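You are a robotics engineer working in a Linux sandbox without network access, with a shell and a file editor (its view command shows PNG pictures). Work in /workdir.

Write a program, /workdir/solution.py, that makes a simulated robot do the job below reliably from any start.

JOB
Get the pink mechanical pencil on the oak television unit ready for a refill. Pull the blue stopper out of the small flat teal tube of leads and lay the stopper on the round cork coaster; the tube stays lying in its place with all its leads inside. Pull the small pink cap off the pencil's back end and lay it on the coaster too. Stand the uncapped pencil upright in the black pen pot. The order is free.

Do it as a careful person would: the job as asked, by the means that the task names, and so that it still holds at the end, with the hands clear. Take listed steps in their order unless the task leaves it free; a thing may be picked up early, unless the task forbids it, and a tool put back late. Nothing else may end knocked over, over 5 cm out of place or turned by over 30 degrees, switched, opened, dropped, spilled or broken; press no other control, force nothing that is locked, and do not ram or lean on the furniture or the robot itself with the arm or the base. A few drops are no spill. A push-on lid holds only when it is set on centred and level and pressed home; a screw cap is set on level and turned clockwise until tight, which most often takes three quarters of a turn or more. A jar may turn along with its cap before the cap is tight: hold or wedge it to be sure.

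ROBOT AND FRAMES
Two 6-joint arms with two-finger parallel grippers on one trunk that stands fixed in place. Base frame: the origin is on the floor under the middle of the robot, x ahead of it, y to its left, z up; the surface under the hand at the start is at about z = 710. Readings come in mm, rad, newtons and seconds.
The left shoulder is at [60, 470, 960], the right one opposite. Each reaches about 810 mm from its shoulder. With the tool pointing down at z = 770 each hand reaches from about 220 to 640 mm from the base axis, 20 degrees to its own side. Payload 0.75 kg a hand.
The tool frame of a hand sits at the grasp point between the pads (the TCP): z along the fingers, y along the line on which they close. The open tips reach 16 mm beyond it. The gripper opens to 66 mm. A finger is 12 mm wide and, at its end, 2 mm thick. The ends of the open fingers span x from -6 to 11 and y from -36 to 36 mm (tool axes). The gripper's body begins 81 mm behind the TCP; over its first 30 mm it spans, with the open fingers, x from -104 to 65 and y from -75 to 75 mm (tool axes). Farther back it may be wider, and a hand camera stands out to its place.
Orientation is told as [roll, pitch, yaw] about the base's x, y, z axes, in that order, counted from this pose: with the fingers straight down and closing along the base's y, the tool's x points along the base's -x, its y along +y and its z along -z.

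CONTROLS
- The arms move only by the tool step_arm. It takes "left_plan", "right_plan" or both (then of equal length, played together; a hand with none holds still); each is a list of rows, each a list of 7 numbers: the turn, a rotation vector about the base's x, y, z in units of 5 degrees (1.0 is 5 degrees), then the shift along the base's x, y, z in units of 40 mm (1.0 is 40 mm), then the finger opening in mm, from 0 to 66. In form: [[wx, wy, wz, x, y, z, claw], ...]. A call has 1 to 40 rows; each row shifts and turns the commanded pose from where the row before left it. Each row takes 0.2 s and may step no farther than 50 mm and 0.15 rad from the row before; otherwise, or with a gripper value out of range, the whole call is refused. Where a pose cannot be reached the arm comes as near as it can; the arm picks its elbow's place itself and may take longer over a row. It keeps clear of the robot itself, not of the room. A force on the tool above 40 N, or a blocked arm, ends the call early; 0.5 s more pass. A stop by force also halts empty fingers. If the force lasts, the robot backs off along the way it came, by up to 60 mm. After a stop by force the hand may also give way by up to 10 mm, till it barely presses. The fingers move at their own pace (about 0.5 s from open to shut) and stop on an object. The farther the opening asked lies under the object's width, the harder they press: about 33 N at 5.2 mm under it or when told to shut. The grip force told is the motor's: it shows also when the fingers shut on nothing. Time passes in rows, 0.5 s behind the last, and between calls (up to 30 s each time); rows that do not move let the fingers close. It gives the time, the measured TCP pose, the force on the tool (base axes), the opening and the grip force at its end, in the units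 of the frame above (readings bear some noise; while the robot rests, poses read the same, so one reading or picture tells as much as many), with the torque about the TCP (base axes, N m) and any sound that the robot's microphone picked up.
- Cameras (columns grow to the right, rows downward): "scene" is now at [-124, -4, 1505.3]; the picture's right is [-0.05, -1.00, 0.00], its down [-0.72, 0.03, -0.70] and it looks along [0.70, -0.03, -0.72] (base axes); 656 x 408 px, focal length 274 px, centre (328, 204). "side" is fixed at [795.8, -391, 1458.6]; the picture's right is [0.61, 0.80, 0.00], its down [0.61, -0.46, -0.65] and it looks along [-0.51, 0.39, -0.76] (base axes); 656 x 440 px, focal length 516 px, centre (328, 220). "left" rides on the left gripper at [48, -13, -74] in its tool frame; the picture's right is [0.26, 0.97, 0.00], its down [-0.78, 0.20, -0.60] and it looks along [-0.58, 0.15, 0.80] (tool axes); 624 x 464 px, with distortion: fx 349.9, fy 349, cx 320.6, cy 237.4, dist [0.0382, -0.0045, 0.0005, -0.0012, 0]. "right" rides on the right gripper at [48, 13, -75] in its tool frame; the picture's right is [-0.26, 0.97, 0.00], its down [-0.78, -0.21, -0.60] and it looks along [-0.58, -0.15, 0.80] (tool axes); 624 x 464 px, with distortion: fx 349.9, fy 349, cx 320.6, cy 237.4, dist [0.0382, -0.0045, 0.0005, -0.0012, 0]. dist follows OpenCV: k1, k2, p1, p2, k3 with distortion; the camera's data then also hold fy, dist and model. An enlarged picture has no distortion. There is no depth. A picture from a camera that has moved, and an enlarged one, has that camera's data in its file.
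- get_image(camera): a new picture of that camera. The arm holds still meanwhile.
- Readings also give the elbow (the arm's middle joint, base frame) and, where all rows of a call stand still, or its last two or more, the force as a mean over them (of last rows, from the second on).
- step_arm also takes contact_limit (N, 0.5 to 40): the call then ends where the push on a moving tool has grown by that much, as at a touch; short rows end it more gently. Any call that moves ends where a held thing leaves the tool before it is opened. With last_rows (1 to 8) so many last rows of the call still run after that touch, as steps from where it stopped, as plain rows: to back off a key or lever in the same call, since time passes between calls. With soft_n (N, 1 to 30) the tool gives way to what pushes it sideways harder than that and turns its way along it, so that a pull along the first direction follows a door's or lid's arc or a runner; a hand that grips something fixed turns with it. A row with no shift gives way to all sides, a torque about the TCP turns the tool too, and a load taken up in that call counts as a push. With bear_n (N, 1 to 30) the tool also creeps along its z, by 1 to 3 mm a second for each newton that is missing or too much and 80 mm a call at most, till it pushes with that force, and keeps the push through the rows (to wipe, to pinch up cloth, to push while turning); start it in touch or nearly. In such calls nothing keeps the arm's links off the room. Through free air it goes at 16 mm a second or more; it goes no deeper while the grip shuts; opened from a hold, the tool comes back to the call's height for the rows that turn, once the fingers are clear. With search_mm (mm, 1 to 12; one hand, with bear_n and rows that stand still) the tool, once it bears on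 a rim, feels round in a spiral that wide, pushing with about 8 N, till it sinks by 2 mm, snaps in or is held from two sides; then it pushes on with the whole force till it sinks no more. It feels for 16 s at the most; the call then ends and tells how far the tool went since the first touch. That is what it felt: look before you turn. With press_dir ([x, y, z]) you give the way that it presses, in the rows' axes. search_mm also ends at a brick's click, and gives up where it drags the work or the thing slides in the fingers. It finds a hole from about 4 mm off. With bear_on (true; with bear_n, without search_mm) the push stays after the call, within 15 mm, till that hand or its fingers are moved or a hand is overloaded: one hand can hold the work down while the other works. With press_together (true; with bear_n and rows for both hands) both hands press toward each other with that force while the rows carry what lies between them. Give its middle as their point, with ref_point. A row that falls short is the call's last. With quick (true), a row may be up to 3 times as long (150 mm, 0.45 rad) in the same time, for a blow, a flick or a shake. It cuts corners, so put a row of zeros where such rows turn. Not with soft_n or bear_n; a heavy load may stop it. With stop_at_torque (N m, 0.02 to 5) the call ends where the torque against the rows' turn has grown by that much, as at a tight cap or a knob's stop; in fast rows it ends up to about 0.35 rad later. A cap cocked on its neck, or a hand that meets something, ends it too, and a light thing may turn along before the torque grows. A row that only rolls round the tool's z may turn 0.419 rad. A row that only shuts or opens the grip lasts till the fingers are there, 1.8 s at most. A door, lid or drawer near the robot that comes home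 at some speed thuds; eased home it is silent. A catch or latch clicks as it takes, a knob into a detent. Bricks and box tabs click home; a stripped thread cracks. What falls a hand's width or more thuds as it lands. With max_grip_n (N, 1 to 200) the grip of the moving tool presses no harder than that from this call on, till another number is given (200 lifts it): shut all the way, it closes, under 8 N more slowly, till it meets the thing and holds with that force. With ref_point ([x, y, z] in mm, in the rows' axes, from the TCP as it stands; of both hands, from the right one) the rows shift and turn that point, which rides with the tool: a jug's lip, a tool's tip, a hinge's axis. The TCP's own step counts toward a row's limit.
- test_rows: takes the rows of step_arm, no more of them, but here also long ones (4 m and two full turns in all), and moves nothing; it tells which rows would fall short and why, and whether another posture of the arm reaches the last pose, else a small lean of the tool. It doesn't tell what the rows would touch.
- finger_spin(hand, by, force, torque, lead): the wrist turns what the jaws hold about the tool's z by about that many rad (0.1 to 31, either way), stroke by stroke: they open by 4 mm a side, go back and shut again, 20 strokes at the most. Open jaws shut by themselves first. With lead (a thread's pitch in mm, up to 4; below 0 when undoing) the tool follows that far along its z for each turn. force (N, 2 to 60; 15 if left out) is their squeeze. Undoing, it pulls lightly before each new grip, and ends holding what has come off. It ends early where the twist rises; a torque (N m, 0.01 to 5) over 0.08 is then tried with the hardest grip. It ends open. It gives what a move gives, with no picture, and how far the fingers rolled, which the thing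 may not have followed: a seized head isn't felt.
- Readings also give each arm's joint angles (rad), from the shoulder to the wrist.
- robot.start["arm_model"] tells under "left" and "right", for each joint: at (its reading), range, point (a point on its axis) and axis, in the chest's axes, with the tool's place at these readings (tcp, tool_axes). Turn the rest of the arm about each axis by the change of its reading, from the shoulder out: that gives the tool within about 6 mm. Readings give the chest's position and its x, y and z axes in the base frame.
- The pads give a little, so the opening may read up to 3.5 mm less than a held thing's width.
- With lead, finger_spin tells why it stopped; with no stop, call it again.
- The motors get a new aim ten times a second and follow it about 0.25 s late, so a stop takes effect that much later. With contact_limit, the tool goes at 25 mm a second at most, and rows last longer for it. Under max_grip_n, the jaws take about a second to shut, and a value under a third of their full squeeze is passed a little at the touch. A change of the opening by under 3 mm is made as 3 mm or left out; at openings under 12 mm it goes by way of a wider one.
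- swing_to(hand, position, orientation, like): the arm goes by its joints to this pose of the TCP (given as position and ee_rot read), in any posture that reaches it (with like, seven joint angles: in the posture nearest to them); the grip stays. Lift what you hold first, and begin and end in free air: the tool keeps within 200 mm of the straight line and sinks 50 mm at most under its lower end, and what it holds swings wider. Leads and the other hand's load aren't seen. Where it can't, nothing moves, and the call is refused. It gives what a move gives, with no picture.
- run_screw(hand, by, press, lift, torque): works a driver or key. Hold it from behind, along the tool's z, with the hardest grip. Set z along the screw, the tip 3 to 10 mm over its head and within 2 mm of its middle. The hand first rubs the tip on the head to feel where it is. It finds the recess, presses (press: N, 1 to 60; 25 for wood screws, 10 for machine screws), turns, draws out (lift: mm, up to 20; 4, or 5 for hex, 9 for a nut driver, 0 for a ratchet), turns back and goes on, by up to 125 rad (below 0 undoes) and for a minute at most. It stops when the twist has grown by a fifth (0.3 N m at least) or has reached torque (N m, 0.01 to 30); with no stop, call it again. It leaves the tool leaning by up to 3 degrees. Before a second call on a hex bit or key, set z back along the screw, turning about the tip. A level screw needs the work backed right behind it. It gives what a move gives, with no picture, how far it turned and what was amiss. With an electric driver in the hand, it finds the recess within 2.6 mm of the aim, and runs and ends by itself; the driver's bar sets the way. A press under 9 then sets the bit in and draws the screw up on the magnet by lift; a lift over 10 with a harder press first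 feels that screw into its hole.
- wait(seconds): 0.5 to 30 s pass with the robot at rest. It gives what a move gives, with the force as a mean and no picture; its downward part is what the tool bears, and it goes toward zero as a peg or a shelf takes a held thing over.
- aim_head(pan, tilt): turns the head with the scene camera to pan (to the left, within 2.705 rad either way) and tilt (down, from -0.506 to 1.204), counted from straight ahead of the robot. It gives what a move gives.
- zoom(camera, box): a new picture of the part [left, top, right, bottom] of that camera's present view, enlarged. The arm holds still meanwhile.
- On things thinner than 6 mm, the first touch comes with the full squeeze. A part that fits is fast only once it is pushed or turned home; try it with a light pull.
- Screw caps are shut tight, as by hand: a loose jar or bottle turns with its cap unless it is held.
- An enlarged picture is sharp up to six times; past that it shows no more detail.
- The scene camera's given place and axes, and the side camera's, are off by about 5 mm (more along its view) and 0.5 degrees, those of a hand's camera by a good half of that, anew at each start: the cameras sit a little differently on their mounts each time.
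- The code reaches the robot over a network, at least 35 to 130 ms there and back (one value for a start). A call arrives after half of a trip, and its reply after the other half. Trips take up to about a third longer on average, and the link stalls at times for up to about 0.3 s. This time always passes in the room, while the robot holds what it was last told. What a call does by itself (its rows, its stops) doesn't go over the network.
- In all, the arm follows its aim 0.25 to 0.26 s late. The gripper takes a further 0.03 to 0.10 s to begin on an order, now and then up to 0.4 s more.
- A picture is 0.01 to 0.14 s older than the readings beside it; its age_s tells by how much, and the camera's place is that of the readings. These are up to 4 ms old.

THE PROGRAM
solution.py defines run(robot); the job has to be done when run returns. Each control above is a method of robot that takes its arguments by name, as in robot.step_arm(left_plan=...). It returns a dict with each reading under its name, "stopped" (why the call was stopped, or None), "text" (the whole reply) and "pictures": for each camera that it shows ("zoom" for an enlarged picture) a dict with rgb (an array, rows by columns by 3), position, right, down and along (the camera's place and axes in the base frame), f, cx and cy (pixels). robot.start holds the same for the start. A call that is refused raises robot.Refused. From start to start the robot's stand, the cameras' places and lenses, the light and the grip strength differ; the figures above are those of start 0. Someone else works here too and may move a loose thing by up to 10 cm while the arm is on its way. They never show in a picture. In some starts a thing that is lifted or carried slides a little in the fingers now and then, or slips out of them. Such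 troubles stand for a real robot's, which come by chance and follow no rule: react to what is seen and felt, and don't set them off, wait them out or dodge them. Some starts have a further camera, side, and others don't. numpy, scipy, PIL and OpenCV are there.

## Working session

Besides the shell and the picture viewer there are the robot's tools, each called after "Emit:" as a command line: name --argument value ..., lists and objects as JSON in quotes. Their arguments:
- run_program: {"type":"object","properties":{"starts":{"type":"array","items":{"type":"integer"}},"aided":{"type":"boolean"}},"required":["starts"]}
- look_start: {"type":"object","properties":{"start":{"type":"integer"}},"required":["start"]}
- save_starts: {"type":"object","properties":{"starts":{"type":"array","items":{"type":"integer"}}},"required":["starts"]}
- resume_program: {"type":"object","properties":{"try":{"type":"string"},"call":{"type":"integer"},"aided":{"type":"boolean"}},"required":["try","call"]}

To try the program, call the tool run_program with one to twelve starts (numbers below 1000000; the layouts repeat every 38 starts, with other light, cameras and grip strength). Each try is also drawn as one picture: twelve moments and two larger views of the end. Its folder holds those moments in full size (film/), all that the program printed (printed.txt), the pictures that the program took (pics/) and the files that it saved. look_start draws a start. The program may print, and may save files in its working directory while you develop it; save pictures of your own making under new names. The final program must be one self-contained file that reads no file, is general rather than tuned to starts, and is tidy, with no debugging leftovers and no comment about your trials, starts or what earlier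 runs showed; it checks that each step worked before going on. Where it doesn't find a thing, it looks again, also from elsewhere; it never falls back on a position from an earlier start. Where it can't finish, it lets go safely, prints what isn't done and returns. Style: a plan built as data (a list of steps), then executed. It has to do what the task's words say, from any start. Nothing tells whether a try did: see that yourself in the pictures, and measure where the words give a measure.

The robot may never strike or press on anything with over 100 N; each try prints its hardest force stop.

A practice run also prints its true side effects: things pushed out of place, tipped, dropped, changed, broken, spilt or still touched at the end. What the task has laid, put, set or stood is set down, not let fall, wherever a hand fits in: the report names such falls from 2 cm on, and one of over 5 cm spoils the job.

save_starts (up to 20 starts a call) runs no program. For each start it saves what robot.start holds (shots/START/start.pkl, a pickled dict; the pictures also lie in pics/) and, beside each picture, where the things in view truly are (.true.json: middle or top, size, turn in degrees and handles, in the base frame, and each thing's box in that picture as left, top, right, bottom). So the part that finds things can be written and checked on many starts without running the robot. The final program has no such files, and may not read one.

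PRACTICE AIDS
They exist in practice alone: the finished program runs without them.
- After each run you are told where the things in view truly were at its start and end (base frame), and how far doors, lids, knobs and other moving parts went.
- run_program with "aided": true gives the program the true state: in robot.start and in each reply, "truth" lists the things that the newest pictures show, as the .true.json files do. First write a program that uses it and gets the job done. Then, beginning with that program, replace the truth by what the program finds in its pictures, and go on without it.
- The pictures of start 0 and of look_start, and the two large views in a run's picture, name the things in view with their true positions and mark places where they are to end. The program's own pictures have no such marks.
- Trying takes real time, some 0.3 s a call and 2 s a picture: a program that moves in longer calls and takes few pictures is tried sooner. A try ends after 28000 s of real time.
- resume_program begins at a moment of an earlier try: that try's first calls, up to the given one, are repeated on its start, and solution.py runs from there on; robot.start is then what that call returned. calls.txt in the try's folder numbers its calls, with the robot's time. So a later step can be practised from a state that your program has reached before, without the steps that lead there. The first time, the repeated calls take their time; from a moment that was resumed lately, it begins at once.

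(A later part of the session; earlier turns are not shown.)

```bash
cd /workdir && ls && cat build.sh && wc -l src/*.py && cat src/f_job.py
```

```text
build.sh
dev
pics
runs
shots
solution.py
src
start0
#!/bin/bash
cd /workdir
python3 - "$@" <<'P'
import glob,sys
s='\n\n\n'.join(open(f).read().strip('\n') for f in sorted(glob.glob('src/*.py')))+'\n'
if 'final' not in sys.argv: s+=open('dev/tail.py').read()
for a in sys.argv[1:]:
    if a.endswith('.py'): s+=open(a).read()
compile(s,'solution.py','exec'); open('solution.py','w').write(s); print(s.count('\n'),'lines')
P
   85 src/a_head.py
   51 src/b_things.py
  279 src/c_vision.py
  199 src/d_arm.py
  102 src/e_room.py
  478 src/f_job.py
 1194 total
# ---------------------------------------------------------------- the job

SURVEYED = ((400, 160), (400, -160), (640, 160), (640, -160))
LOOKOUTS = ((380, 110, 0), (470, 300, -20), (470, 130, -35))    # x, y and degrees for the left hand; mirrored for the right
LIFT = 12.0
ELBOW_DRAW = np.array([0, 3, 5, 0, 0, 0]) / 1000


class Job:
    def __init__(self, robot):
        self.robot = robot
        readings = dict(robot.start)
        self.arms = self.left, self.right = Arm(robot, "left", readings), Arm(robot, "right", readings)
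        self.left.other, self.right.other = self.right, self.left
        self.scene = View(robot.start["pictures"]["scene"], 1.0)
        self.gain, self.map = None, None
        self.poses, self.capped = {}, {}
        self.tube_home = None       # where the tube belongs, as long as it may be out of its place
        self.potted = False

    # ------------------------------------------------------------ looking

    def zoom(self, x, y, z=TOP, width=135):
        """The head camera's enlarged picture round a point."""
        rows, columns = self.scene.picture["rgb"].shape[:2]
        height = width * rows // columns
        u, v = self.scene.project((x, y, z))
        left, top = int(np.clip(u - width / 2, 0, columns - width)), int(np.clip(v - height / 2, 0, rows - height))
        return self.robot.zoom(camera="scene", box=[left, top, left + width, top + height])["pictures"]["zoom"]

    def map_top(self):
        pictures = [self.zoom(x, y) for x, y in SURVEYED]
        self.gain = red_gain(np.vstack([picture["rgb"] for picture in pictures]))
        self.map = TableMap([View(picture, self.gain) for picture in pictures])

    def survey(self):
        """Finds all things anew: with the head camera, and what that doesn't show with the hands' cameras."""
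        self.map_top()
        before, self.poses, self.capped = self.poses, {}, {}
        self.find_things(self.map, before)
        for arm in self.arms:
            for lookout in LOOKOUTS:
                if len(self.poses) < len(THINGS):
                    view = self.look_from(arm, *lookout)
                    self.place_view(arm, view, arm.tips, (8, 5, 2.5, 1.5))
                    self.find_things(TableMap([view]), before)
            self.park(arm)
        if self.tube_home is not None and not self.capped.get(TUBE, True) and self.is_in_place(TUBE):
            self.tube_home = None

    def find_things(self, top, before):
        """Adds the things that are still missing and that these views show."""
        for thing, find in ((COASTER, top.find_coaster), (POT, top.find_pot)):
            pose, score = find()
            if score > 0.3:
                self.poses.setdefault(thing, pose)
        if self.potted and POT in self.poses:
            self.find_potted(top.views)
        for body, cap in CAP_OF.items():
            if body not in self.poses:
                self.find_body(top.views, body, before.get(body))
            if body in self.poses and cap not in self.poses:
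                self.find_loose_cap(top.views, body)

    def find_potted(self, views):
        """The pencil's colours show within the pot's outline, and it lies nowhere else."""
        pot = self.poses[POT]
        space = apply(pot @ about_y(-np.pi / 2), np.vstack([rod(0, POT.height, 84, 0), rod(POT.height, 135, 124, 0)]))
        shown = max(view.take_out(space, "pink", "red") for view in views)
        if shown > 60 and not any(match > 0.3 for view in views for _, match in view.search(PENCIL.parts)):
            self.poses[PENCIL], self.capped[PENCIL] = pot @ UPRIGHT, False

    def find_body(self, views, body, before):
        """Finds a lying body, and whether its cap is on. A bare one points about the way it did before."""
        fits = [(match, view, pose) for view in views for pose, match in view.search(body.parts + seated(body))]
        match, view, pose = max(fits, key=lambda fit: fit[0], default=(0, None, None))
        if match > 0.2 and view.match(seated(body), pose[None])[0] > 0.3:
            self.poses[body], self.poses[CAP_OF[body]], self.capped[body] = pose, pose @ shift(body.seat), True
            return
        way = np.zeros(3) if before is None else before[:3, 0]
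        fits = [(match + 0.1 * pose[:3, 0] @ way, pose)
                for view in views for pose, match in view.search(body.parts) if match > 0.2]
        if fits:
            self.poses[body], self.capped[body] = max(fits, key=lambda fit: fit[0])[1], False

    def find_loose_cap(self, views, body):
        cap = CAP_OF[body]
        axis = posts_of(body, self.poses[body])[:-1, :2]
        fits = [(match, view, pose) for view in views for pose, match in view.search(cap.parts, 90 * DEG)
                if match > 0.2 and norm(axis - pose[:2, 3], axis=1).min() > 9]
        if fits:
            _, view, self.poses[cap] = max(fits, key=lambda fit: fit[0])
            raised, _ = view.locate(cap.parts, shift(z=COASTER.height) @ self.poses[cap])
            if COASTER in self.poses and distance(raised, self.poses[COASTER]) < 50:
                self.poses[cap] = raised

    def look_from(self, arm, x, y, degrees):
        side = np.sign(arm.shoulder[1])
        self.travel(arm, lying(x, side * y, np.pi + side * degrees * DEG, TOP + 170) @ DOWN)
        arm.set_claw(WIDE)
        return arm.view()

    def place_view(self, arm, view, guess, sigmas):
        """Finds the hand over the map from what its camera shows; tells whether that worked."""
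        view.pose = guess @ arm.mount
        tips, match, covariance = self.map.align(view, guess, sigmas)
        if match > 0.55:
            arm.learn(tips, covariance)
        view.pose = arm.tips @ arm.mount
        return match > 0.55

    def calibrate(self, arm):
        """Finds the fingertips in the hand's camera, and the hand over the map."""
        for lookout in LOOKOUTS:
            picture = self.look_from(arm, *lookout).picture
            arm.gain = red_gain(picture["rgb"])
            views = [View(picture, arm.gain), View(self.robot.start["pictures"][arm.side], arm.gain)]
            arm.mount = fingertip_mount(views, arm.mount, WIDE)
            for x, y, turn in sorted(product((0, -25, 25), (0, -25, 25), (0, -0.1, 0.1)), key=np.count_nonzero):
                if self.place_view(arm, views[0], nudged(arm.tips, (x, y, 0, 0, 0, turn)), (8, 5, 2.5, 1.5, 1)):
                    return
        raise Trouble(f"the {arm.side} hand can't find its place over the top")

    def get_ready(self):
        self.clear_hands()
        self.map_top()
        for arm in self.arms:
            self.calibrate(arm)
            self.park(arm)
        self.survey()

    def refit(self, view, thing, turn):
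        parts = thing.parts + (seated(thing) if self.capped.get(thing) else ())
        pose, match = view.locate(parts, self.poses[thing], turn=turn)
        if match < 0.15 * max(view.share_shown(parts, pose), 0.1):
            raise Trouble(f"the {thing.name} is not where it was")
        self.poses[thing] = pose

    def check_unmoved(self):
        """No bare wood may show where the pot and the coaster were."""
        things = [thing for thing in (POT, COASTER) if thing in self.poses]
        if things:
            view = View(self.zoom(*np.mean([self.poses[thing][:2, 3] for thing in things], axis=0)), self.gain)
            for thing in things:
                floor = apply(self.poses[thing], cells(range(-28, 29), range(-28, 29), 4.0))
                if (view.sample(floor, "oak")[0] > 0.7).mean() > 0.15:
                    raise Trouble(f"the {thing.name} has been moved")

    # ------------------------------------------------------------ choosing

    def posts(self, *but):
        """All that stands in the way, but for these things and their caps."""
        but += tuple(CAP_OF[body] for body in but if self.capped.get(body))
        return np.vstack([PLATFORM] + [posts_of(thing, pose) for thing, pose in self.poses.items() if thing not in but])

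    @staticmethod
    def cost(arm, tips, posts):
        """How awkward each of these fingertip poses is."""
        flat = tips.reshape(-1, 4, 4)
        cost = strain(arm.joints_to(flat))
        reached = np.isfinite(cost)
        cost[reached] += crowding(HAND, flat[reached], posts) + crowding(PALM, flat[reached], TABLE)
        return cost.reshape(tips.shape[:-2])

    def pulling_costs(self, body, spots):
        """For each spot of the body, the cost of the best pair of grips for pulling its cap, and those grips."""
        holds, pulls, posts = grips_at([body.hold_at]), grips_at([body.pull_at]), self.posts(body)
        front = (placed(HAND, holds)[..., 0] + HAND[:, 3]).max(axis=1)
        back = (placed(HAND, pulls)[..., 0] - HAND[:, 3]).min(axis=1)
        holding = self.cost(self.left, spots[:, None] @ holds, posts) + poor_sight(holds)
        pulling = self.cost(self.right, spots[:, None] @ pulls, posts) + poor_sight(pulls)
        costs = holding[:, :, None] + pulling[:, None, :] + squeeze((back - front[:, None]) / 35)
        costs = costs.reshape(len(spots), -1)
        hold, pull = np.divmod(costs.argmin(axis=1), len(pulls))
        return costs.min(axis=1), holds[hold], pulls[pull]

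    def laying_costs(self, arm, thing, spots, held):
        """The cost of setting a thing down, for each spot and each way of holding it."""
        tips = spots[:, None] @ held
        costs = self.cost(arm, tips, self.posts(thing, COASTER))
        if thing is PENCIL and spots[0, 2, 0] > 0.5:
            costs += np.minimum(self.cost(arm, shift(z=POT.height + 20) @ tips, PLATFORM), 6)
        return costs

    def taking_costs(self, arm, thing, poses, holds, grips):
        """For each pose of a thing and each way to hold it in the end, the cost of the best grip, and that grip."""
        posts = self.posts(thing, COASTER) if poses[0, 2, 3] > TOP + 3 else self.posts(thing)
        costs = self.cost(arm, poses[:, None] @ grips, posts) + poor_sight(grips)
        costs = costs[:, :, None] + mismatch(thing, grips, holds)
        return costs.min(axis=1), grips[costs.argmin(axis=1)]

    def carrying(self, thing, spots, costs, alongs):
        """The best way to bring a thing to one of these spots: the arm, the grip, the held pose and the spot."""
        pose, holds = self.poses[thing], grips_at(alongs, thing.sides)
        spots, costs, least, best = spots[np.isfinite(costs)], costs[np.isfinite(costs)], np.inf, None
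        for arm in self.arms if len(spots) else ():
            (taking,), (grips,) = self.taking_costs(arm, thing, pose[None], holds, grips_at(alongs, thing.sides, SKEWS))
            total = taking + self.laying_costs(arm, thing, spots, holds) + costs[:, None]
            total += turning(arm.joints_to(pose @ grips), arm.joints_to(spots[:, None] @ holds).reshape(*total.shape, 6))
            spot, way = np.unravel_index(np.argmin(total), total.shape)
            if total[spot, way] < least:
                least, best = total[spot, way], (arm, grips[way], holds[way], spots[spot])
        if best is None:
            raise Trouble(f"no hand can bring the {thing.name} there")
        return best

    def working_spots(self, body):
        """Spots where both hands can get at a body, and their costs. The first is where it lies."""
        pose = self.poses[body]
        spots = np.concatenate([pose[None], spots_round(pose, 60, 10, np.arange(-9, 10) * 10 * DEG),
                                spots_round(MIDDLE, 160, 32, ALL_ROUND)])
        drag = ramp(np.minimum(self.left.along_reach(spots), self.right.along_reach(spots)), 0.2, 0.7)
        if body is TUBE:
            shifted, turned = offsets(spots, pose if self.tube_home is None else self.tube_home)
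            upset = shifted / 25 + 2 * ramp(shifted, 40, 50) + turned + 5 * drag
        else:
            shifted, turned = offsets(spots, pose)
            upset = shifted / 150 + turned / 2 + drag
        costs = self.pulling_costs(body, spots)[0] + crowding(balls_of(body), spots, self.posts(body)) + upset
        costs[0] -= 2.0
        return spots, costs

    def coaster_spots(self, cap):
        """Spots on the cap's half of the coaster, and dearer ones on the top from which a hand can bring it there."""
        coaster, holds = self.poses[COASTER], grips_at(cap.carry_at, cap.sides)
        x, y, _ = min((coaster[:3, 3] - arm.shoulder for arm in self.arms), key=norm)
        half = lying(*coaster[:2, 3], np.arctan2(y, x)) @ shift(y=19 if cap is STOPPER else -19)
        on = spots_round(shift(z=COASTER.height) @ coaster, 42, 6, ALL_ROUND)
        on_costs = (offsets(on, half)[0] / 20) ** 2 + 8 * ramp(offsets(on, coaster)[0], 28, 42) ** 2
        on_costs += crowding(balls_of(cap), on, self.posts(cap, COASTER))
        off = spots_round(MIDDLE, 120, 20, ALL_ROUND)
        onward = [self.taking_costs(arm, cap, off, holds, holds)[0]
                  + (self.laying_costs(arm, cap, on, holds) + on_costs[:, None]).min(axis=0) for arm in self.arms]
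        off_costs = np.min(onward, axis=(0, 2)) + 3 + crowding(balls_of(cap) + (0, 0, 0, 12), off, self.posts(cap))
        return np.concatenate([on, off]), np.concatenate([on_costs, off_costs])

    # ------------------------------------------------------------ moving

    def travel(self, arm, end):
        """Up, across at the least height that is clear, and down. An empty hand stays above the pot's height."""
        start, load = arm.tips, arm.load
        if norm(twist_between(start, end) * np.repeat([1, 200], 3)) < 30 and not load:
            return
        balls = np.vstack([HAND, balls_of(load.thing, inverse(load.held))]) if load else HAND
        tops = placed(HAND, arm.other.tips[None])[0] + HAND[:, 3:] * (0, 0, 1)
        posts = np.vstack([self.posts(load and load.thing), TABLE, np.column_stack([tops, HAND[:, 3]])])
        options = []
        for extra in range(0, 221, 20):
            height = (end[2, 3] if load else TOP + 130) + extra
            above = [shift(z=max(height - pose[2, 3], 0)) @ pose for pose in (start, end)]
            path = np.array([arm.tips_at(q) for q in arm.route(*above, 15)])
            options.append((min(crowding(balls, path, posts).max(), 20) + extra / 50, extra, above))
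        *_, above = min(options)
        for pose in (*above, end):
            if norm(twist_between(arm.tips, pose) * np.repeat([1, 200], 3)) > 6:
                arm.glide(pose, *((10.0, 3) if load else (28.0, 12)))

    def park(self, arm):
        self.travel(arm, lying(300, 380 * np.sign(arm.shoulder[1]), np.pi, TOP + 225) @ DOWN)

    def take(self, arm, thing, grip, held):
        """Brings the open fingers down round the thing, by sight, and shuts them on it."""
        self.travel(arm, backed_off(self.poses[thing] @ grip, 110))
        self.check_unmoved()
        arm.set_claw(WIDE)
        for height, turn in ((60, 12 * DEG), (25, 0.0)):
            arm.settle(backed_off(self.poses[thing] @ grip, height), 4.0)
            view = arm.view()
            self.place_view(arm, view, arm.tips, (5, 2.5, 1.5, 1))
            self.refit(view, thing, turn)
        arm.set_claw(AJAR)
        on_cap = thing not in CAP_OF or grip[0, 3] > thing.seat - 5
        for attempt in range(4):
            if attempt:
                arm.settle(shift(z=14) @ self.poses[thing] @ grip, 4.0)
            arm.come_down(self.poses[thing] @ grip)
            self.refit(arm.view(), thing, 0.0)
            miss = twist_between(grip, inverse(self.poses[thing]) @ arm.tips)
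            if np.all(np.abs(miss - (0, 0, 1, 0, 0, 0)) < (1.8 if on_cap else 5.0, 3.0, 4.0, 0.05, 0.07, 0.05)):
                break
        else:
            raise Trouble(f"the fingers can't be lined up on the {thing.name}")
        if thing is TUBE and self.tube_home is None:
            self.tube_home = self.poses[TUBE]
        arm.load = Load(thing, shift(miss[0], 0, miss[2]) @ held, arm.tips)
        arm.shut()
        self.check_held(arm)

    @staticmethod
    def check_held(arm):
        if not arm.is_holding:
            raise Trouble(f"the {arm.load.thing.name} is not in the {arm.side} hand")

    @staticmethod
    def release(arm):
        """Opens gently and lifts the fingers clear."""
        if arm.load:
            arm.load = None
            arm.set_claw(*(min(arm.opening + more, WIDE) for more in (0, 3.5, 7, 12, 17)))
            arm.glide(shift(z=25) @ arm.tips, 6.0, 5)

    def bring_over(self, arm, spot):
        self.travel(arm, shift(z=LIFT) @ spot @ arm.load.held)
        self.check_held(arm)

    def set_down(self, arm, spot):
        arm.come_down(spot @ arm.load.held)
        self.poses[arm.load.thing] = spot
        self.release(arm)

    def bring_to(self, arm, spot):
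        self.bring_over(arm, spot)
        self.check_unmoved()
        self.set_down(arm, spot)

    def carry(self, thing, spots, costs):
        arm, grip, held, spot = self.carrying(thing, spots, costs, thing.carry_at)
        self.take(arm, thing, grip, held)
        self.bring_to(arm, spot)

    def take_back(self, arm):
        """What one hand alone still holds in the air goes back to where it was taken."""
        if arm.is_holding and not arm.other.is_holding and arm.tips[2, 3] > arm.load.taken_at[2, 3] + 6:
            spot = arm.load.taken_at @ inverse(arm.load.held)
            self.bring_over(arm, spot)
            self.set_down(arm, spot)

    def clear_hands(self):
        for arm in (self.right, self.left):
            for action in (self.take_back, self.take_back, self.release, self.park):
                try:
                    action(arm)
                except Trouble as trouble:
                    print(f"Clearing the {arm.side} hand: {trouble}")

    def pull_apart(self, body):
        """The arm whose reach lies more across the pull winds up, if it can by its shoulder's swing alone.

        The other joints have so much friction that it would add up with the pull to a stop by force.
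        The swing holds more than it can pull, so for a tight cap the other arm then draws its elbow in.
        """
        pose = self.poses[body]
        arm = min(self.arms, key=lambda arm: arm.along_reach(pose) / np.sin(arm.joints[2] / 2))
        way = pose[:3, 0] * (1 if arm is self.right else -1)
        start, aim, apart = arm.tips, arm.aimed_joints, distance(self.left.tips, self.right.tips)
        swing = np.sign(np.cross(start[:3, 3] - arm.shoulder, way)[2]) / norm((start[:3, 3] - arm.shoulder)[:2])
        for length in range(4, 104, 4):
            if length > 52:
                arm.other.send([arm.other.aimed_joints + ELBOW_DRAW])
            elif arm.along_reach(pose) < 0.45:
                arm.send([aim + (swing * length, 0, 0, 0, 0, 0)])
            else:
                arm.follow(arm.joints_to(shift(*length * way) @ start), free=False)
            if distance(self.left.tips, self.right.tips) > apart + 16:
                return
        arm.send(np.linspace(arm.aimed_joints, aim, 10))
        raise Trouble(f"the {CAP_OF[body].name} won't come off")

    # ------------------------------------------------------------ the steps

    def uncap(self, body):
        """The left hand holds the body on the top and the right one its cap; pulled off, the cap is set down.

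        A body that they can't both get at is only moved to where they can.
        """
        cap, left, right = CAP_OF[body], self.left, self.right
        spots, costs = self.working_spots(body)
        if costs[0] > costs.min() or np.isinf(costs[0]):
            return self.carry(body, spots[1:], costs[1:])
        _, (hold,), (pull,) = self.pulling_costs(body, spots[:1])
        self.take(left, body, hold, hold)
        self.take(right, body, pull, pull)
        self.pull_apart(body)
        held = shift(-body.seat) @ right.load.held
        right.load = Load(cap, held, right.tips)
        self.poses[body], self.capped[body] = on_top(left.tips @ inverse(left.load.held)), False
        self.check_held(right)
        self.release(left)
        self.park(left)
        spots, costs = self.coaster_spots(cap)
        costs += self.laying_costs(right, cap, spots, held[None])[:, 0]
        costs += turning(right.joints, right.joints_to(spots @ held)) + offsets(spots, right.tips)[0] / 200
        if np.isfinite(costs.min()):
            self.bring_to(right, spots[np.argmin(costs)])

    def is_uncapped(self, body):
        return not self.capped[body]

    def lay_on_coaster(self, cap):
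        self.carry(cap, *self.coaster_spots(cap))

    def is_on_coaster(self, cap):
        return distance(self.poses[cap], self.poses[COASTER]) < 43

    def put_back(self, tube):
        spots = spots_round(self.tube_home, 12, 4, np.arange(-4, 5) * 5 * DEG)
        shifted, turned = offsets(spots, self.tube_home)
        self.carry(tube, spots, shifted / 2 + turned / (3 * DEG))

    def is_in_place(self, tube):
        if self.tube_home is None:
            return True
        (shifted,), (turned,) = offsets(self.poses[tube][None], self.tube_home)
        return shifted < 8 and turned < 10 * DEG

    def stand_in_pot(self, pencil):
        spots = np.array([self.poses[POT] @ about_z(turn) @ UPRIGHT for turn in ALL_ROUND])
        arm, grip, held, spot = self.carrying(pencil, spots, np.zeros(len(spots)), (50,))
        self.take(arm, pencil, grip, held)
        self.travel(arm, shift(z=POT.height + 20) @ spot @ arm.load.held)
        self.check_held(arm)
        self.check_unmoved()
        self.potted, self.poses[pencil] = True, spot @ inverse(UPRIGHT) @ PROPPED
        arm.glide(shift(z=50) @ spot @ arm.load.held)
        arm.settle(shift(z=13) @ self.poses[pencil] @ arm.load.held, 2.0)
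        arm.feel_down(21)
        self.release(arm)

    def is_in_pot(self, pencil):
        return self.poses[pencil][2, 0] > 0.5


# ---------------------------------------------------------------- the plan

@dataclass(frozen=True)
class Step:
    words: str
    things: tuple               # what has to be in sight; the step works on the first
    do: object
    is_done: object
    uncapped: Thing = None      # the body whose cap has to be off first

    def in_sight(self, job):
        return all(thing in job.poses for thing in self.things)

    def holds(self, job):
        return self.in_sight(job) and self.is_done(job, self.things[0])

    def is_due(self, job):
        ready = self.uncapped is None or not job.capped.get(self.uncapped, True)
        return ready and self.in_sight(job) and not self.holds(job)


PLAN = [
    Step("pull the stopper out of the tube", (TUBE, COASTER), Job.uncap, Job.is_uncapped),
    Step("lay the stopper on the coaster", (STOPPER, COASTER), Job.lay_on_coaster, Job.is_on_coaster, TUBE),
    Step("leave the tube lying in its place", (TUBE,), Job.put_back, Job.is_in_place),
    Step("pull the cap off the pencil", (PENCIL, COASTER), Job.uncap, Job.is_uncapped),
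    Step("lay the cap on the coaster", (CAP, COASTER), Job.lay_on_coaster, Job.is_on_coaster, PENCIL),
    Step("stand the pencil in the pot", (PENCIL, POT), Job.stand_in_pot, Job.is_in_pot, PENCIL),
]
TRIES = 6


def execute(plan, job):
    """Always works on the first step that the latest look shows to be due."""
    tries = Counter()
    while due := [step for step in plan if tries[step] < TRIES and step.is_due(job)]:
        step = due[0]
        tries[step] += 1
        try:
            step.do(job, step.things[0])
        except Trouble as trouble:
            print(f"Trying to {step.words}: {trouble}")
        job.clear_hands()
        job.survey()


def run(robot):
    job = Job(robot)
    try:
        job.get_ready()
        execute(PLAN, job)
    except (Trouble, robot.Refused) as trouble:
        print(f"Giving up: {trouble}")
        job.clear_hands()
    undone = [step.words for step in PLAN if not step.holds(job)]
    print("Not done, or not seen to be done: " + "; ".join(undone) if undone else "Done.")
```

```bash
cd /workdir && cat src/a_head.py src/b_things.py src/d_arm.py
```

```text
"""Get a mechanical pencil ready for a refill, with two soft arms that read their own pose only roughly.

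The head camera maps the table top. Each hand finds its true pose by matching the wood grain in its own
camera against that map, and lines up on a thing by fitting the thing's outline just before it grips.
Lengths are in mm and angles in rad. Poses are 4 x 4 matrices in the frame of the map.
"""
from collections import Counter
from dataclasses import dataclass
from itertools import product

import cv2
import numpy as np
from scipy.spatial.transform import Rotation

TOP = 710.0
DEG = np.pi / 180


class Trouble(Exception):
    """A step did not work out; it may be tried again after a fresh look."""


class Stopped(Trouble):
    """The robot cut a move short."""


# ---------------------------------------------------------------- poses

def shift(x=0.0, y=0.0, z=0.0):
    pose = np.eye(4)
    pose[:3, 3] = x, y, z
    return pose


def about_y(angle):
    c, s = np.cos(angle), np.sin(angle)
    return np.array([[c, 0, s, 0], [0, 1, 0, 0], [-s, 0, c, 0], [0, 0, 0, 1]])


def about_z(angle):
    c, s = np.cos(angle), np.sin(angle)
    return np.array([[c, -s, 0, 0], [s, c, 0, 0], [0, 0, 1, 0], [0, 0, 0, 1]])


def lying(x, y, heading=0.0, z=TOP):
    return shift(x, y, z) @ about_z(heading)


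def heading_of(pose):
    return np.arctan2(pose[1, 0], pose[0, 0])


def on_top(pose):
    """The nearest pose that lies flat on the top."""
    return lying(pose[0, 3], pose[1, 3], heading_of(pose))


def wrap(angle):
    return (angle + np.pi) % (2 * np.pi) - np.pi


def apply(pose, points):
    return np.asarray(points) @ pose[:3, :3].T + pose[:3, 3]


def nudged(pose, twist):
    """The pose shifted by twist[:3] and turned about its own origin by twist[3:], in base axes."""
    moved = pose.copy()
    moved[:3, :3] = Rotation.from_rotvec(twist[3:]).as_matrix() @ pose[:3, :3]
    moved[:3, 3] += twist[:3]
    return moved


def twist_between(start, end):
    return np.r_[end[:3, 3] - start[:3, 3], Rotation.from_matrix(end[:3, :3] @ start[:3, :3].T).as_rotvec()]


def distance(a, b):
    """Between the origins of two poses, seen from above."""
    return np.linalg.norm(a[:2, 3] - b[:2, 3])


norm, inverse = np.linalg.norm, np.linalg.inv


# ---------------------------------------------------------------- the things

def block(back, front, width, low, high):
    return np.array(list(product((back, front), (-width / 2, width / 2), (low, high))))


def rod(back, front, diameter, height):
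    turn = np.arange(12) * np.pi / 6
    return np.array([(x, diameter / 2 * np.cos(a), height + diameter / 2 * np.sin(a))
                     for x in (back, front) for a in turn])


def row(back, front, radius):
    return tuple((x, 0, radius) for x in np.linspace(back + radius, front - radius, int((front - back) / 12) + 1))


@dataclass(frozen=True, eq=False)
class Thing:
    """Its origin is on the surface under its middle; x runs along it, toward the end that bears a cap."""
    name: str
    height: float
    footprint: tuple            # discs as (x, y, radius)
    parts: tuple = ()           # convex pieces as (colour, corners); the first one's colour is searched for
    carry_at: tuple = (0.0,)    # where along x it may be picked up
    sides: int = 2              # from how many sides
    hold_at: float = 0.0        # where along x it is held against the pull on its cap
    pull_at: float = 0.0        # where along x its cap is gripped, clear of the seam
    seat: float = 0.0           # where along x the middle of its cap sits


TUBE = Thing("lead tube", 6.0, row(-32, 43, 6), carry_at=(-12, 0, 12), hold_at=-24, pull_at=39, seat=37.8, parts=(
    ("teal", block(-15, -4.5, 9.5, 5.9, 6)), ("teal", block(-28.5, -15, 7, 2, 5)),
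    ("white", block(-4.5, 23.5, 9.5, 5.9, 6)), ("teal", block(23.5, 32, 7, 2, 5))))
STOPPER = Thing("stopper", 6.0, ((0, 0, 7),), sides=4, parts=(("blue", block(-5.4, 5.4, 11.4, 0.2, 5.8)),))
PENCIL = Thing("pencil", 11.0, row(-64, 76, 5.5), carry_at=(-25, -5, 12), hold_at=-28, pull_at=70.5, seat=69.5, parts=(
    ("pink", rod(-16.5, 49, 9.3, 5.3)), ("red", rod(-44.5, -16.5, 10.7, 5.4)), ("red", rod(49, 58.5, 9.8, 5.2))))
CAP = Thing("pencil cap", 8.0, row(-7, 7, 4), parts=(("pink", rod(-7, 6, 7.4, 4.6)),))
COASTER = Thing("coaster", 6.0, ((0, 0, 50),))
POT = Thing("pen pot", 98.0, tuple((38 * np.cos(a), 38 * np.sin(a), 3) for a in np.arange(20) * np.pi / 10))
THINGS = TUBE, STOPPER, PENCIL, CAP, COASTER, POT
CAP_OF = {TUBE: STOPPER, PENCIL: CAP}

# The pencil against the pot: on the middle of its floor, and near its wall, where the rim keeps it from falling across.
UPRIGHT = shift(z=66.5) @ about_y(-np.pi / 2) @ shift(z=-5.3)
PROPPED = shift(-18) @ about_y(-5 * DEG) @ UPRIGHT


def seated(body):
    """The parts of the body's cap, where they are while it is on."""
    return tuple((colour, corners + (body.seat, 0, 0)) for colour, corners in CAP_OF[body].parts)

# ---------------------------------------------------------------- the arms

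FINGERTIPS = shift(3.3, 0, 16)      # midway between the fingers' ends, in the tool frame
WIDE, AJAR, SHUT = 66.0, 30.0, 0.0

# Joints: shoulder swing, upper arm from upright, elbow from straight, forearm roll, wrist bend, wrist roll.
LOWEST = np.array([-3.0, -1.5, 0.68, -2.6, 0.2, -2.85])
HIGHEST = np.array([3.0, 1.39, 2.8, 2.6, 2.1, 2.85])
STRAIGHTEST = 0.67      # with a straighter elbow, the joints' friction alone reads as a force that stops the arm
PLAY = np.array([2, 23, 7, 3, 4, 3]) / 1000     # how far friction holds each joint short of its aim

# Errors of the readings: the joints' zeros, then shift and turn of the base, then those of the hand.
FIRST_DOUBT = np.repeat([0.05, 0.05, 10, 0.006, 2.5, 0.006], 3)
BACKLASH = np.repeat([0.003, 0.012, 0, 0, 0, 0], 3)


@dataclass
class Load:
    thing: Thing
    held: np.ndarray        # the fingertips' pose against the thing
    taken_at: np.ndarray    # their pose when they took it


class Arm:
    """One arm. It learns how far its joints sag under its aim, and how far its readings are off."""

    def __init__(self, robot, side, readings):
        self.robot, self.side, self.readings = robot, side, readings
        model = readings["arm_model"][side]
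        shoulder, elbow, wrist, tool = np.array([*model["point"][1:6:2], model["tcp"]]) + readings["chest position"]
        self.shoulder, self.links = shoulder, (norm(elbow - shoulder), norm(wrist - elbow), norm(tool - wrist))
        self.aim, self.claw = self.read_tool(), WIDE
        self.sag, self.play, self.way = np.zeros(6), PLAY, np.zeros(6)
        self.errors, self.doubt, self.last_seen = np.zeros(18), np.diag(FIRST_DOUBT ** 2), self.joints
        self.mount = inverse(self.tips) @ camera_pose(readings["pictures"][side])
        self.gain, self.other, self.load = 1.0, None, None

    def read_tool(self):
        tool = shift(*self.readings[self.side + "_position"])
        tool[:3, :3] = Rotation.from_euler("xyz", self.readings[self.side + "_ee_rot"]).as_matrix() * (-1, 1, -1)
        return tool

    @property
    def joints(self):
        return self.joints_of(self.read_tool()[None])[0]

    @property
    def aimed_joints(self):
        return self.joints_of(self.aim[None])[0]

    @property
    def tips(self):
        return self.tips_at(self.joints)

    @property
    def opening(self):
        return self.readings[self.side + "_opening"]

    def tool_at(self, q):
        upper, fore, hand = self.links
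        return (shift(*self.shoulder) @ about_z(q[0]) @ about_y(q[1]) @ shift(z=upper) @ about_y(q[2]) @ shift(z=fore)
                @ about_z(q[3]) @ about_y(q[4]) @ about_z(q[5]) @ shift(z=hand))

    def joints_of(self, tools, straightest=0.0):
        upper, fore, hand = self.links
        wrist = tools[:, :3, 3] - hand * tools[:, :3, 2] - self.shoulder
        span, swing = norm(wrist, axis=1), np.arctan2(wrist[:, 1], wrist[:, 0])
        bend = np.arccos(np.clip((span ** 2 - upper ** 2 - fore ** 2) / (2 * upper * fore), -1, np.cos(straightest)))
        slope = np.arccos(wrist[:, 2] / span) - np.arctan2(fore * np.sin(bend), upper + fore * np.cos(bend))
        turn = Rotation.from_euler("ZY", np.column_stack([swing, slope + bend])).as_matrix().transpose(0, 2, 1)
        turn = turn @ tools[:, :3, :3]
        return np.column_stack([swing, slope, bend, np.arctan2(turn[:, 1, 2], turn[:, 0, 2]),
                                np.arccos(np.clip(turn[:, 2, 2], -1, 1)), np.arctan2(turn[:, 2, 1], -turn[:, 2, 0])])

    def tips_at(self, q, change=0.0):
        """Where the fingertips truly are when the joints read q."""
        zeros, base, hand = np.split(self.errors + change, 3)
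        return nudged(np.eye(4), base) @ self.tool_at(q + zeros) @ nudged(FINGERTIPS, hand)

    def joints_to(self, tips):
        """What the joints read when the fingertips truly are at these poses, or as near as they may reach."""
        zeros, base, hand = np.split(self.errors, 3)
        tools = inverse(nudged(np.eye(4), base)) @ np.reshape(tips, (-1, 4, 4)) @ inverse(nudged(FINGERTIPS, hand))
        return self.joints_of(tools, STRAIGHTEST + zeros[2]) - zeros

    def learn(self, seen, covariance):
        """A Kalman step on the readings' errors, from a sighting of the fingertips' pose."""
        q, before = self.joints, self.errors
        doubt = self.doubt + np.diag(BACKLASH ** 2) * min(0.1 + norm(q - self.last_seen), 1.0)
        noise = covariance + np.diag(np.repeat([0.3, 0.002], 3) ** 2)
        for _ in range(3):
            tips = self.tips_at(q)
            slope = np.column_stack([twist_between(tips, self.tips_at(q, 1e-4 * way)) for way in np.eye(18)]) / 1e-4
            gain = doubt @ slope.T @ inverse(slope @ doubt @ slope.T + noise)
            self.errors = before + gain @ (twist_between(tips, seen) + slope @ (self.errors - before))
        self.doubt, self.last_seen = doubt - gain @ slope @ doubt, q

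    def view(self):
        view = View(self.robot.get_image(camera=self.side)["pictures"][self.side], self.gain)
        view.pose = self.tips @ self.mount
        return view

    def route(self, start, end, pace):
        """Joint steps of about pace mm along the straight line, or joint by joint where the wrist can't follow that."""
        first, last = self.joints_to([start, end])
        twist = twist_between(start, end)
        count = int(max(norm(twist[:3]), 250 * norm(twist[3:]), 200 * np.abs(last - first).max()) / pace) + 1
        shares = np.linspace(0, 1, count + 1)[:, None]
        path = self.joints_to([nudged(start, step) for step in shares * twist])
        if np.abs(np.diff(path, axis=0)).max() > 0.3 or path[:, 4].min() < 0.15 or np.abs(path).max() > 2.95:
            path = first + shares * (last - first)
        return np.clip(path[1:], LOWEST - 0.08, HIGHEST + 0.02)

    def send(self, aims, claws=None):
        """Runs one row, or more where the step is long, for each of these joint aims."""
        rows = []
        for q, claw in zip(aims, claws or [self.claw] * len(aims)):
            twist = twist_between(self.aim, self.tool_at(q))
            count = int(max(norm(twist[:3]) / 48, norm(twist[3:]) / 0.14)) + 1
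            rows += [[*(twist[3:] / (5 * DEG) / count).tolist(), *(twist[:3] / 40 / count).tolist(), claw]] * count
            self.aim, self.claw = self.tool_at(q), claw
        for first in range(0, len(rows), 40):
            self.readings.update(self.robot.step_arm(**{self.side + "_plan": rows[first:first + 40]}))
            if self.readings["stopped"]:
                self.aim, self.other.aim = self.read_tool(), self.other.read_tool()
                raise Stopped(self.readings["stopped"])

    def follow(self, path, free=True):
        """Leads each joint by its play, then eases off so that it doesn't creep on.

        In free air, what a joint falls short is put down to its sag, or to its play if it has just turned back.
        """
        start, way, aims = self.joints, np.zeros(6), []
        for before, q in zip([start, *path], path):
            way = np.where(np.abs(q - before) > 0.001, np.sign(q - before), way)
            aims.append(q - self.sag + self.play * way)
        self.send(aims + [aims[-1]] * 2 + [path[-1] - self.sag])
        if free:
            miss, move = self.joints - path[-1], np.abs(path[-1] - start)
            turned_back = (way * self.way < 0) & (move > 0.004) & (move.max() < 0.08)
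            play = np.clip(self.play - 0.35 * miss * way * turned_back, 0.75 * PLAY, 1.5 * PLAY)
            self.sag, self.play = self.sag + miss + (play - self.play) * way, play
        self.way = np.where(way == 0, self.way, way)

    def glide(self, end, pace=10.0, steps=3):
        """Moves the fingertips to a pose, in stretches of so many steps; slower if friction stops the outstretched arm."""
        for slower in (1, 2, 4):
            path = self.route(self.tips, end, pace / slower)
            try:
                for stretch in np.array_split(path, -(-len(path) // steps)):
                    self.follow(stretch)
                return
            except Stopped as stop:
                if "force" not in str(stop) or self.joints[2] > 1.0 or slower == 4:
                    raise

    def settle(self, end, within, tries=4):
        """Moves to a pose and makes up for what it fell short."""
        for _ in range(tries):
            self.glide(end)
            miss = twist_between(self.tips, end)
            if norm(miss[:3]) < within and norm(miss[3:]) < within * DEG:
                return

    def come_down(self, end):
        """Down to a pose at a surface. If the surface stops the hand a little early, that is no sag."""
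        self.glide(shift(z=8) @ end)
        sag, play = self.sag, self.play
        self.settle(end, 1.4, 3)
        if self.tips[2, 3] > end[2, 3] + 0.7:
            self.sag, self.play = sag, play

    def feel_down(self, depth):
        """Lowers the hand in small steps till it lags, as at a touch, and takes the pressure off again."""
        start = self.tips
        for lower in range(3, depth + 1, 3):
            self.follow(self.joints_to(shift(z=-lower) @ start), free=False)
            if self.tips[2, 3] > start[2, 3] - lower + 3.5:
                break
        self.follow([self.joints], free=False)

    def set_claw(self, *claws):
        self.send([self.aimed_joints] * len(claws), claws)

    def shut(self):
        """A thing that turns square between the fingers may be reported as lost; the opening tells whether it is."""
        try:
            self.set_claw(18.0, 14.0, 10.0, SHUT, SHUT)
        except Stopped:
            self.set_claw(SHUT, SHUT)

    @property
    def is_holding(self):
        return self.claw == SHUT and 2.5 < self.opening < 17

    def along_reach(self, poses):
        """The share of a pull along each pose's x that runs toward or away from the shoulder."""
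        reach = poses[..., :2, 3] - self.shoulder[:2]
        return np.abs((reach * poses[..., :2, 0]).sum(axis=-1)) / norm(reach, axis=-1)
```

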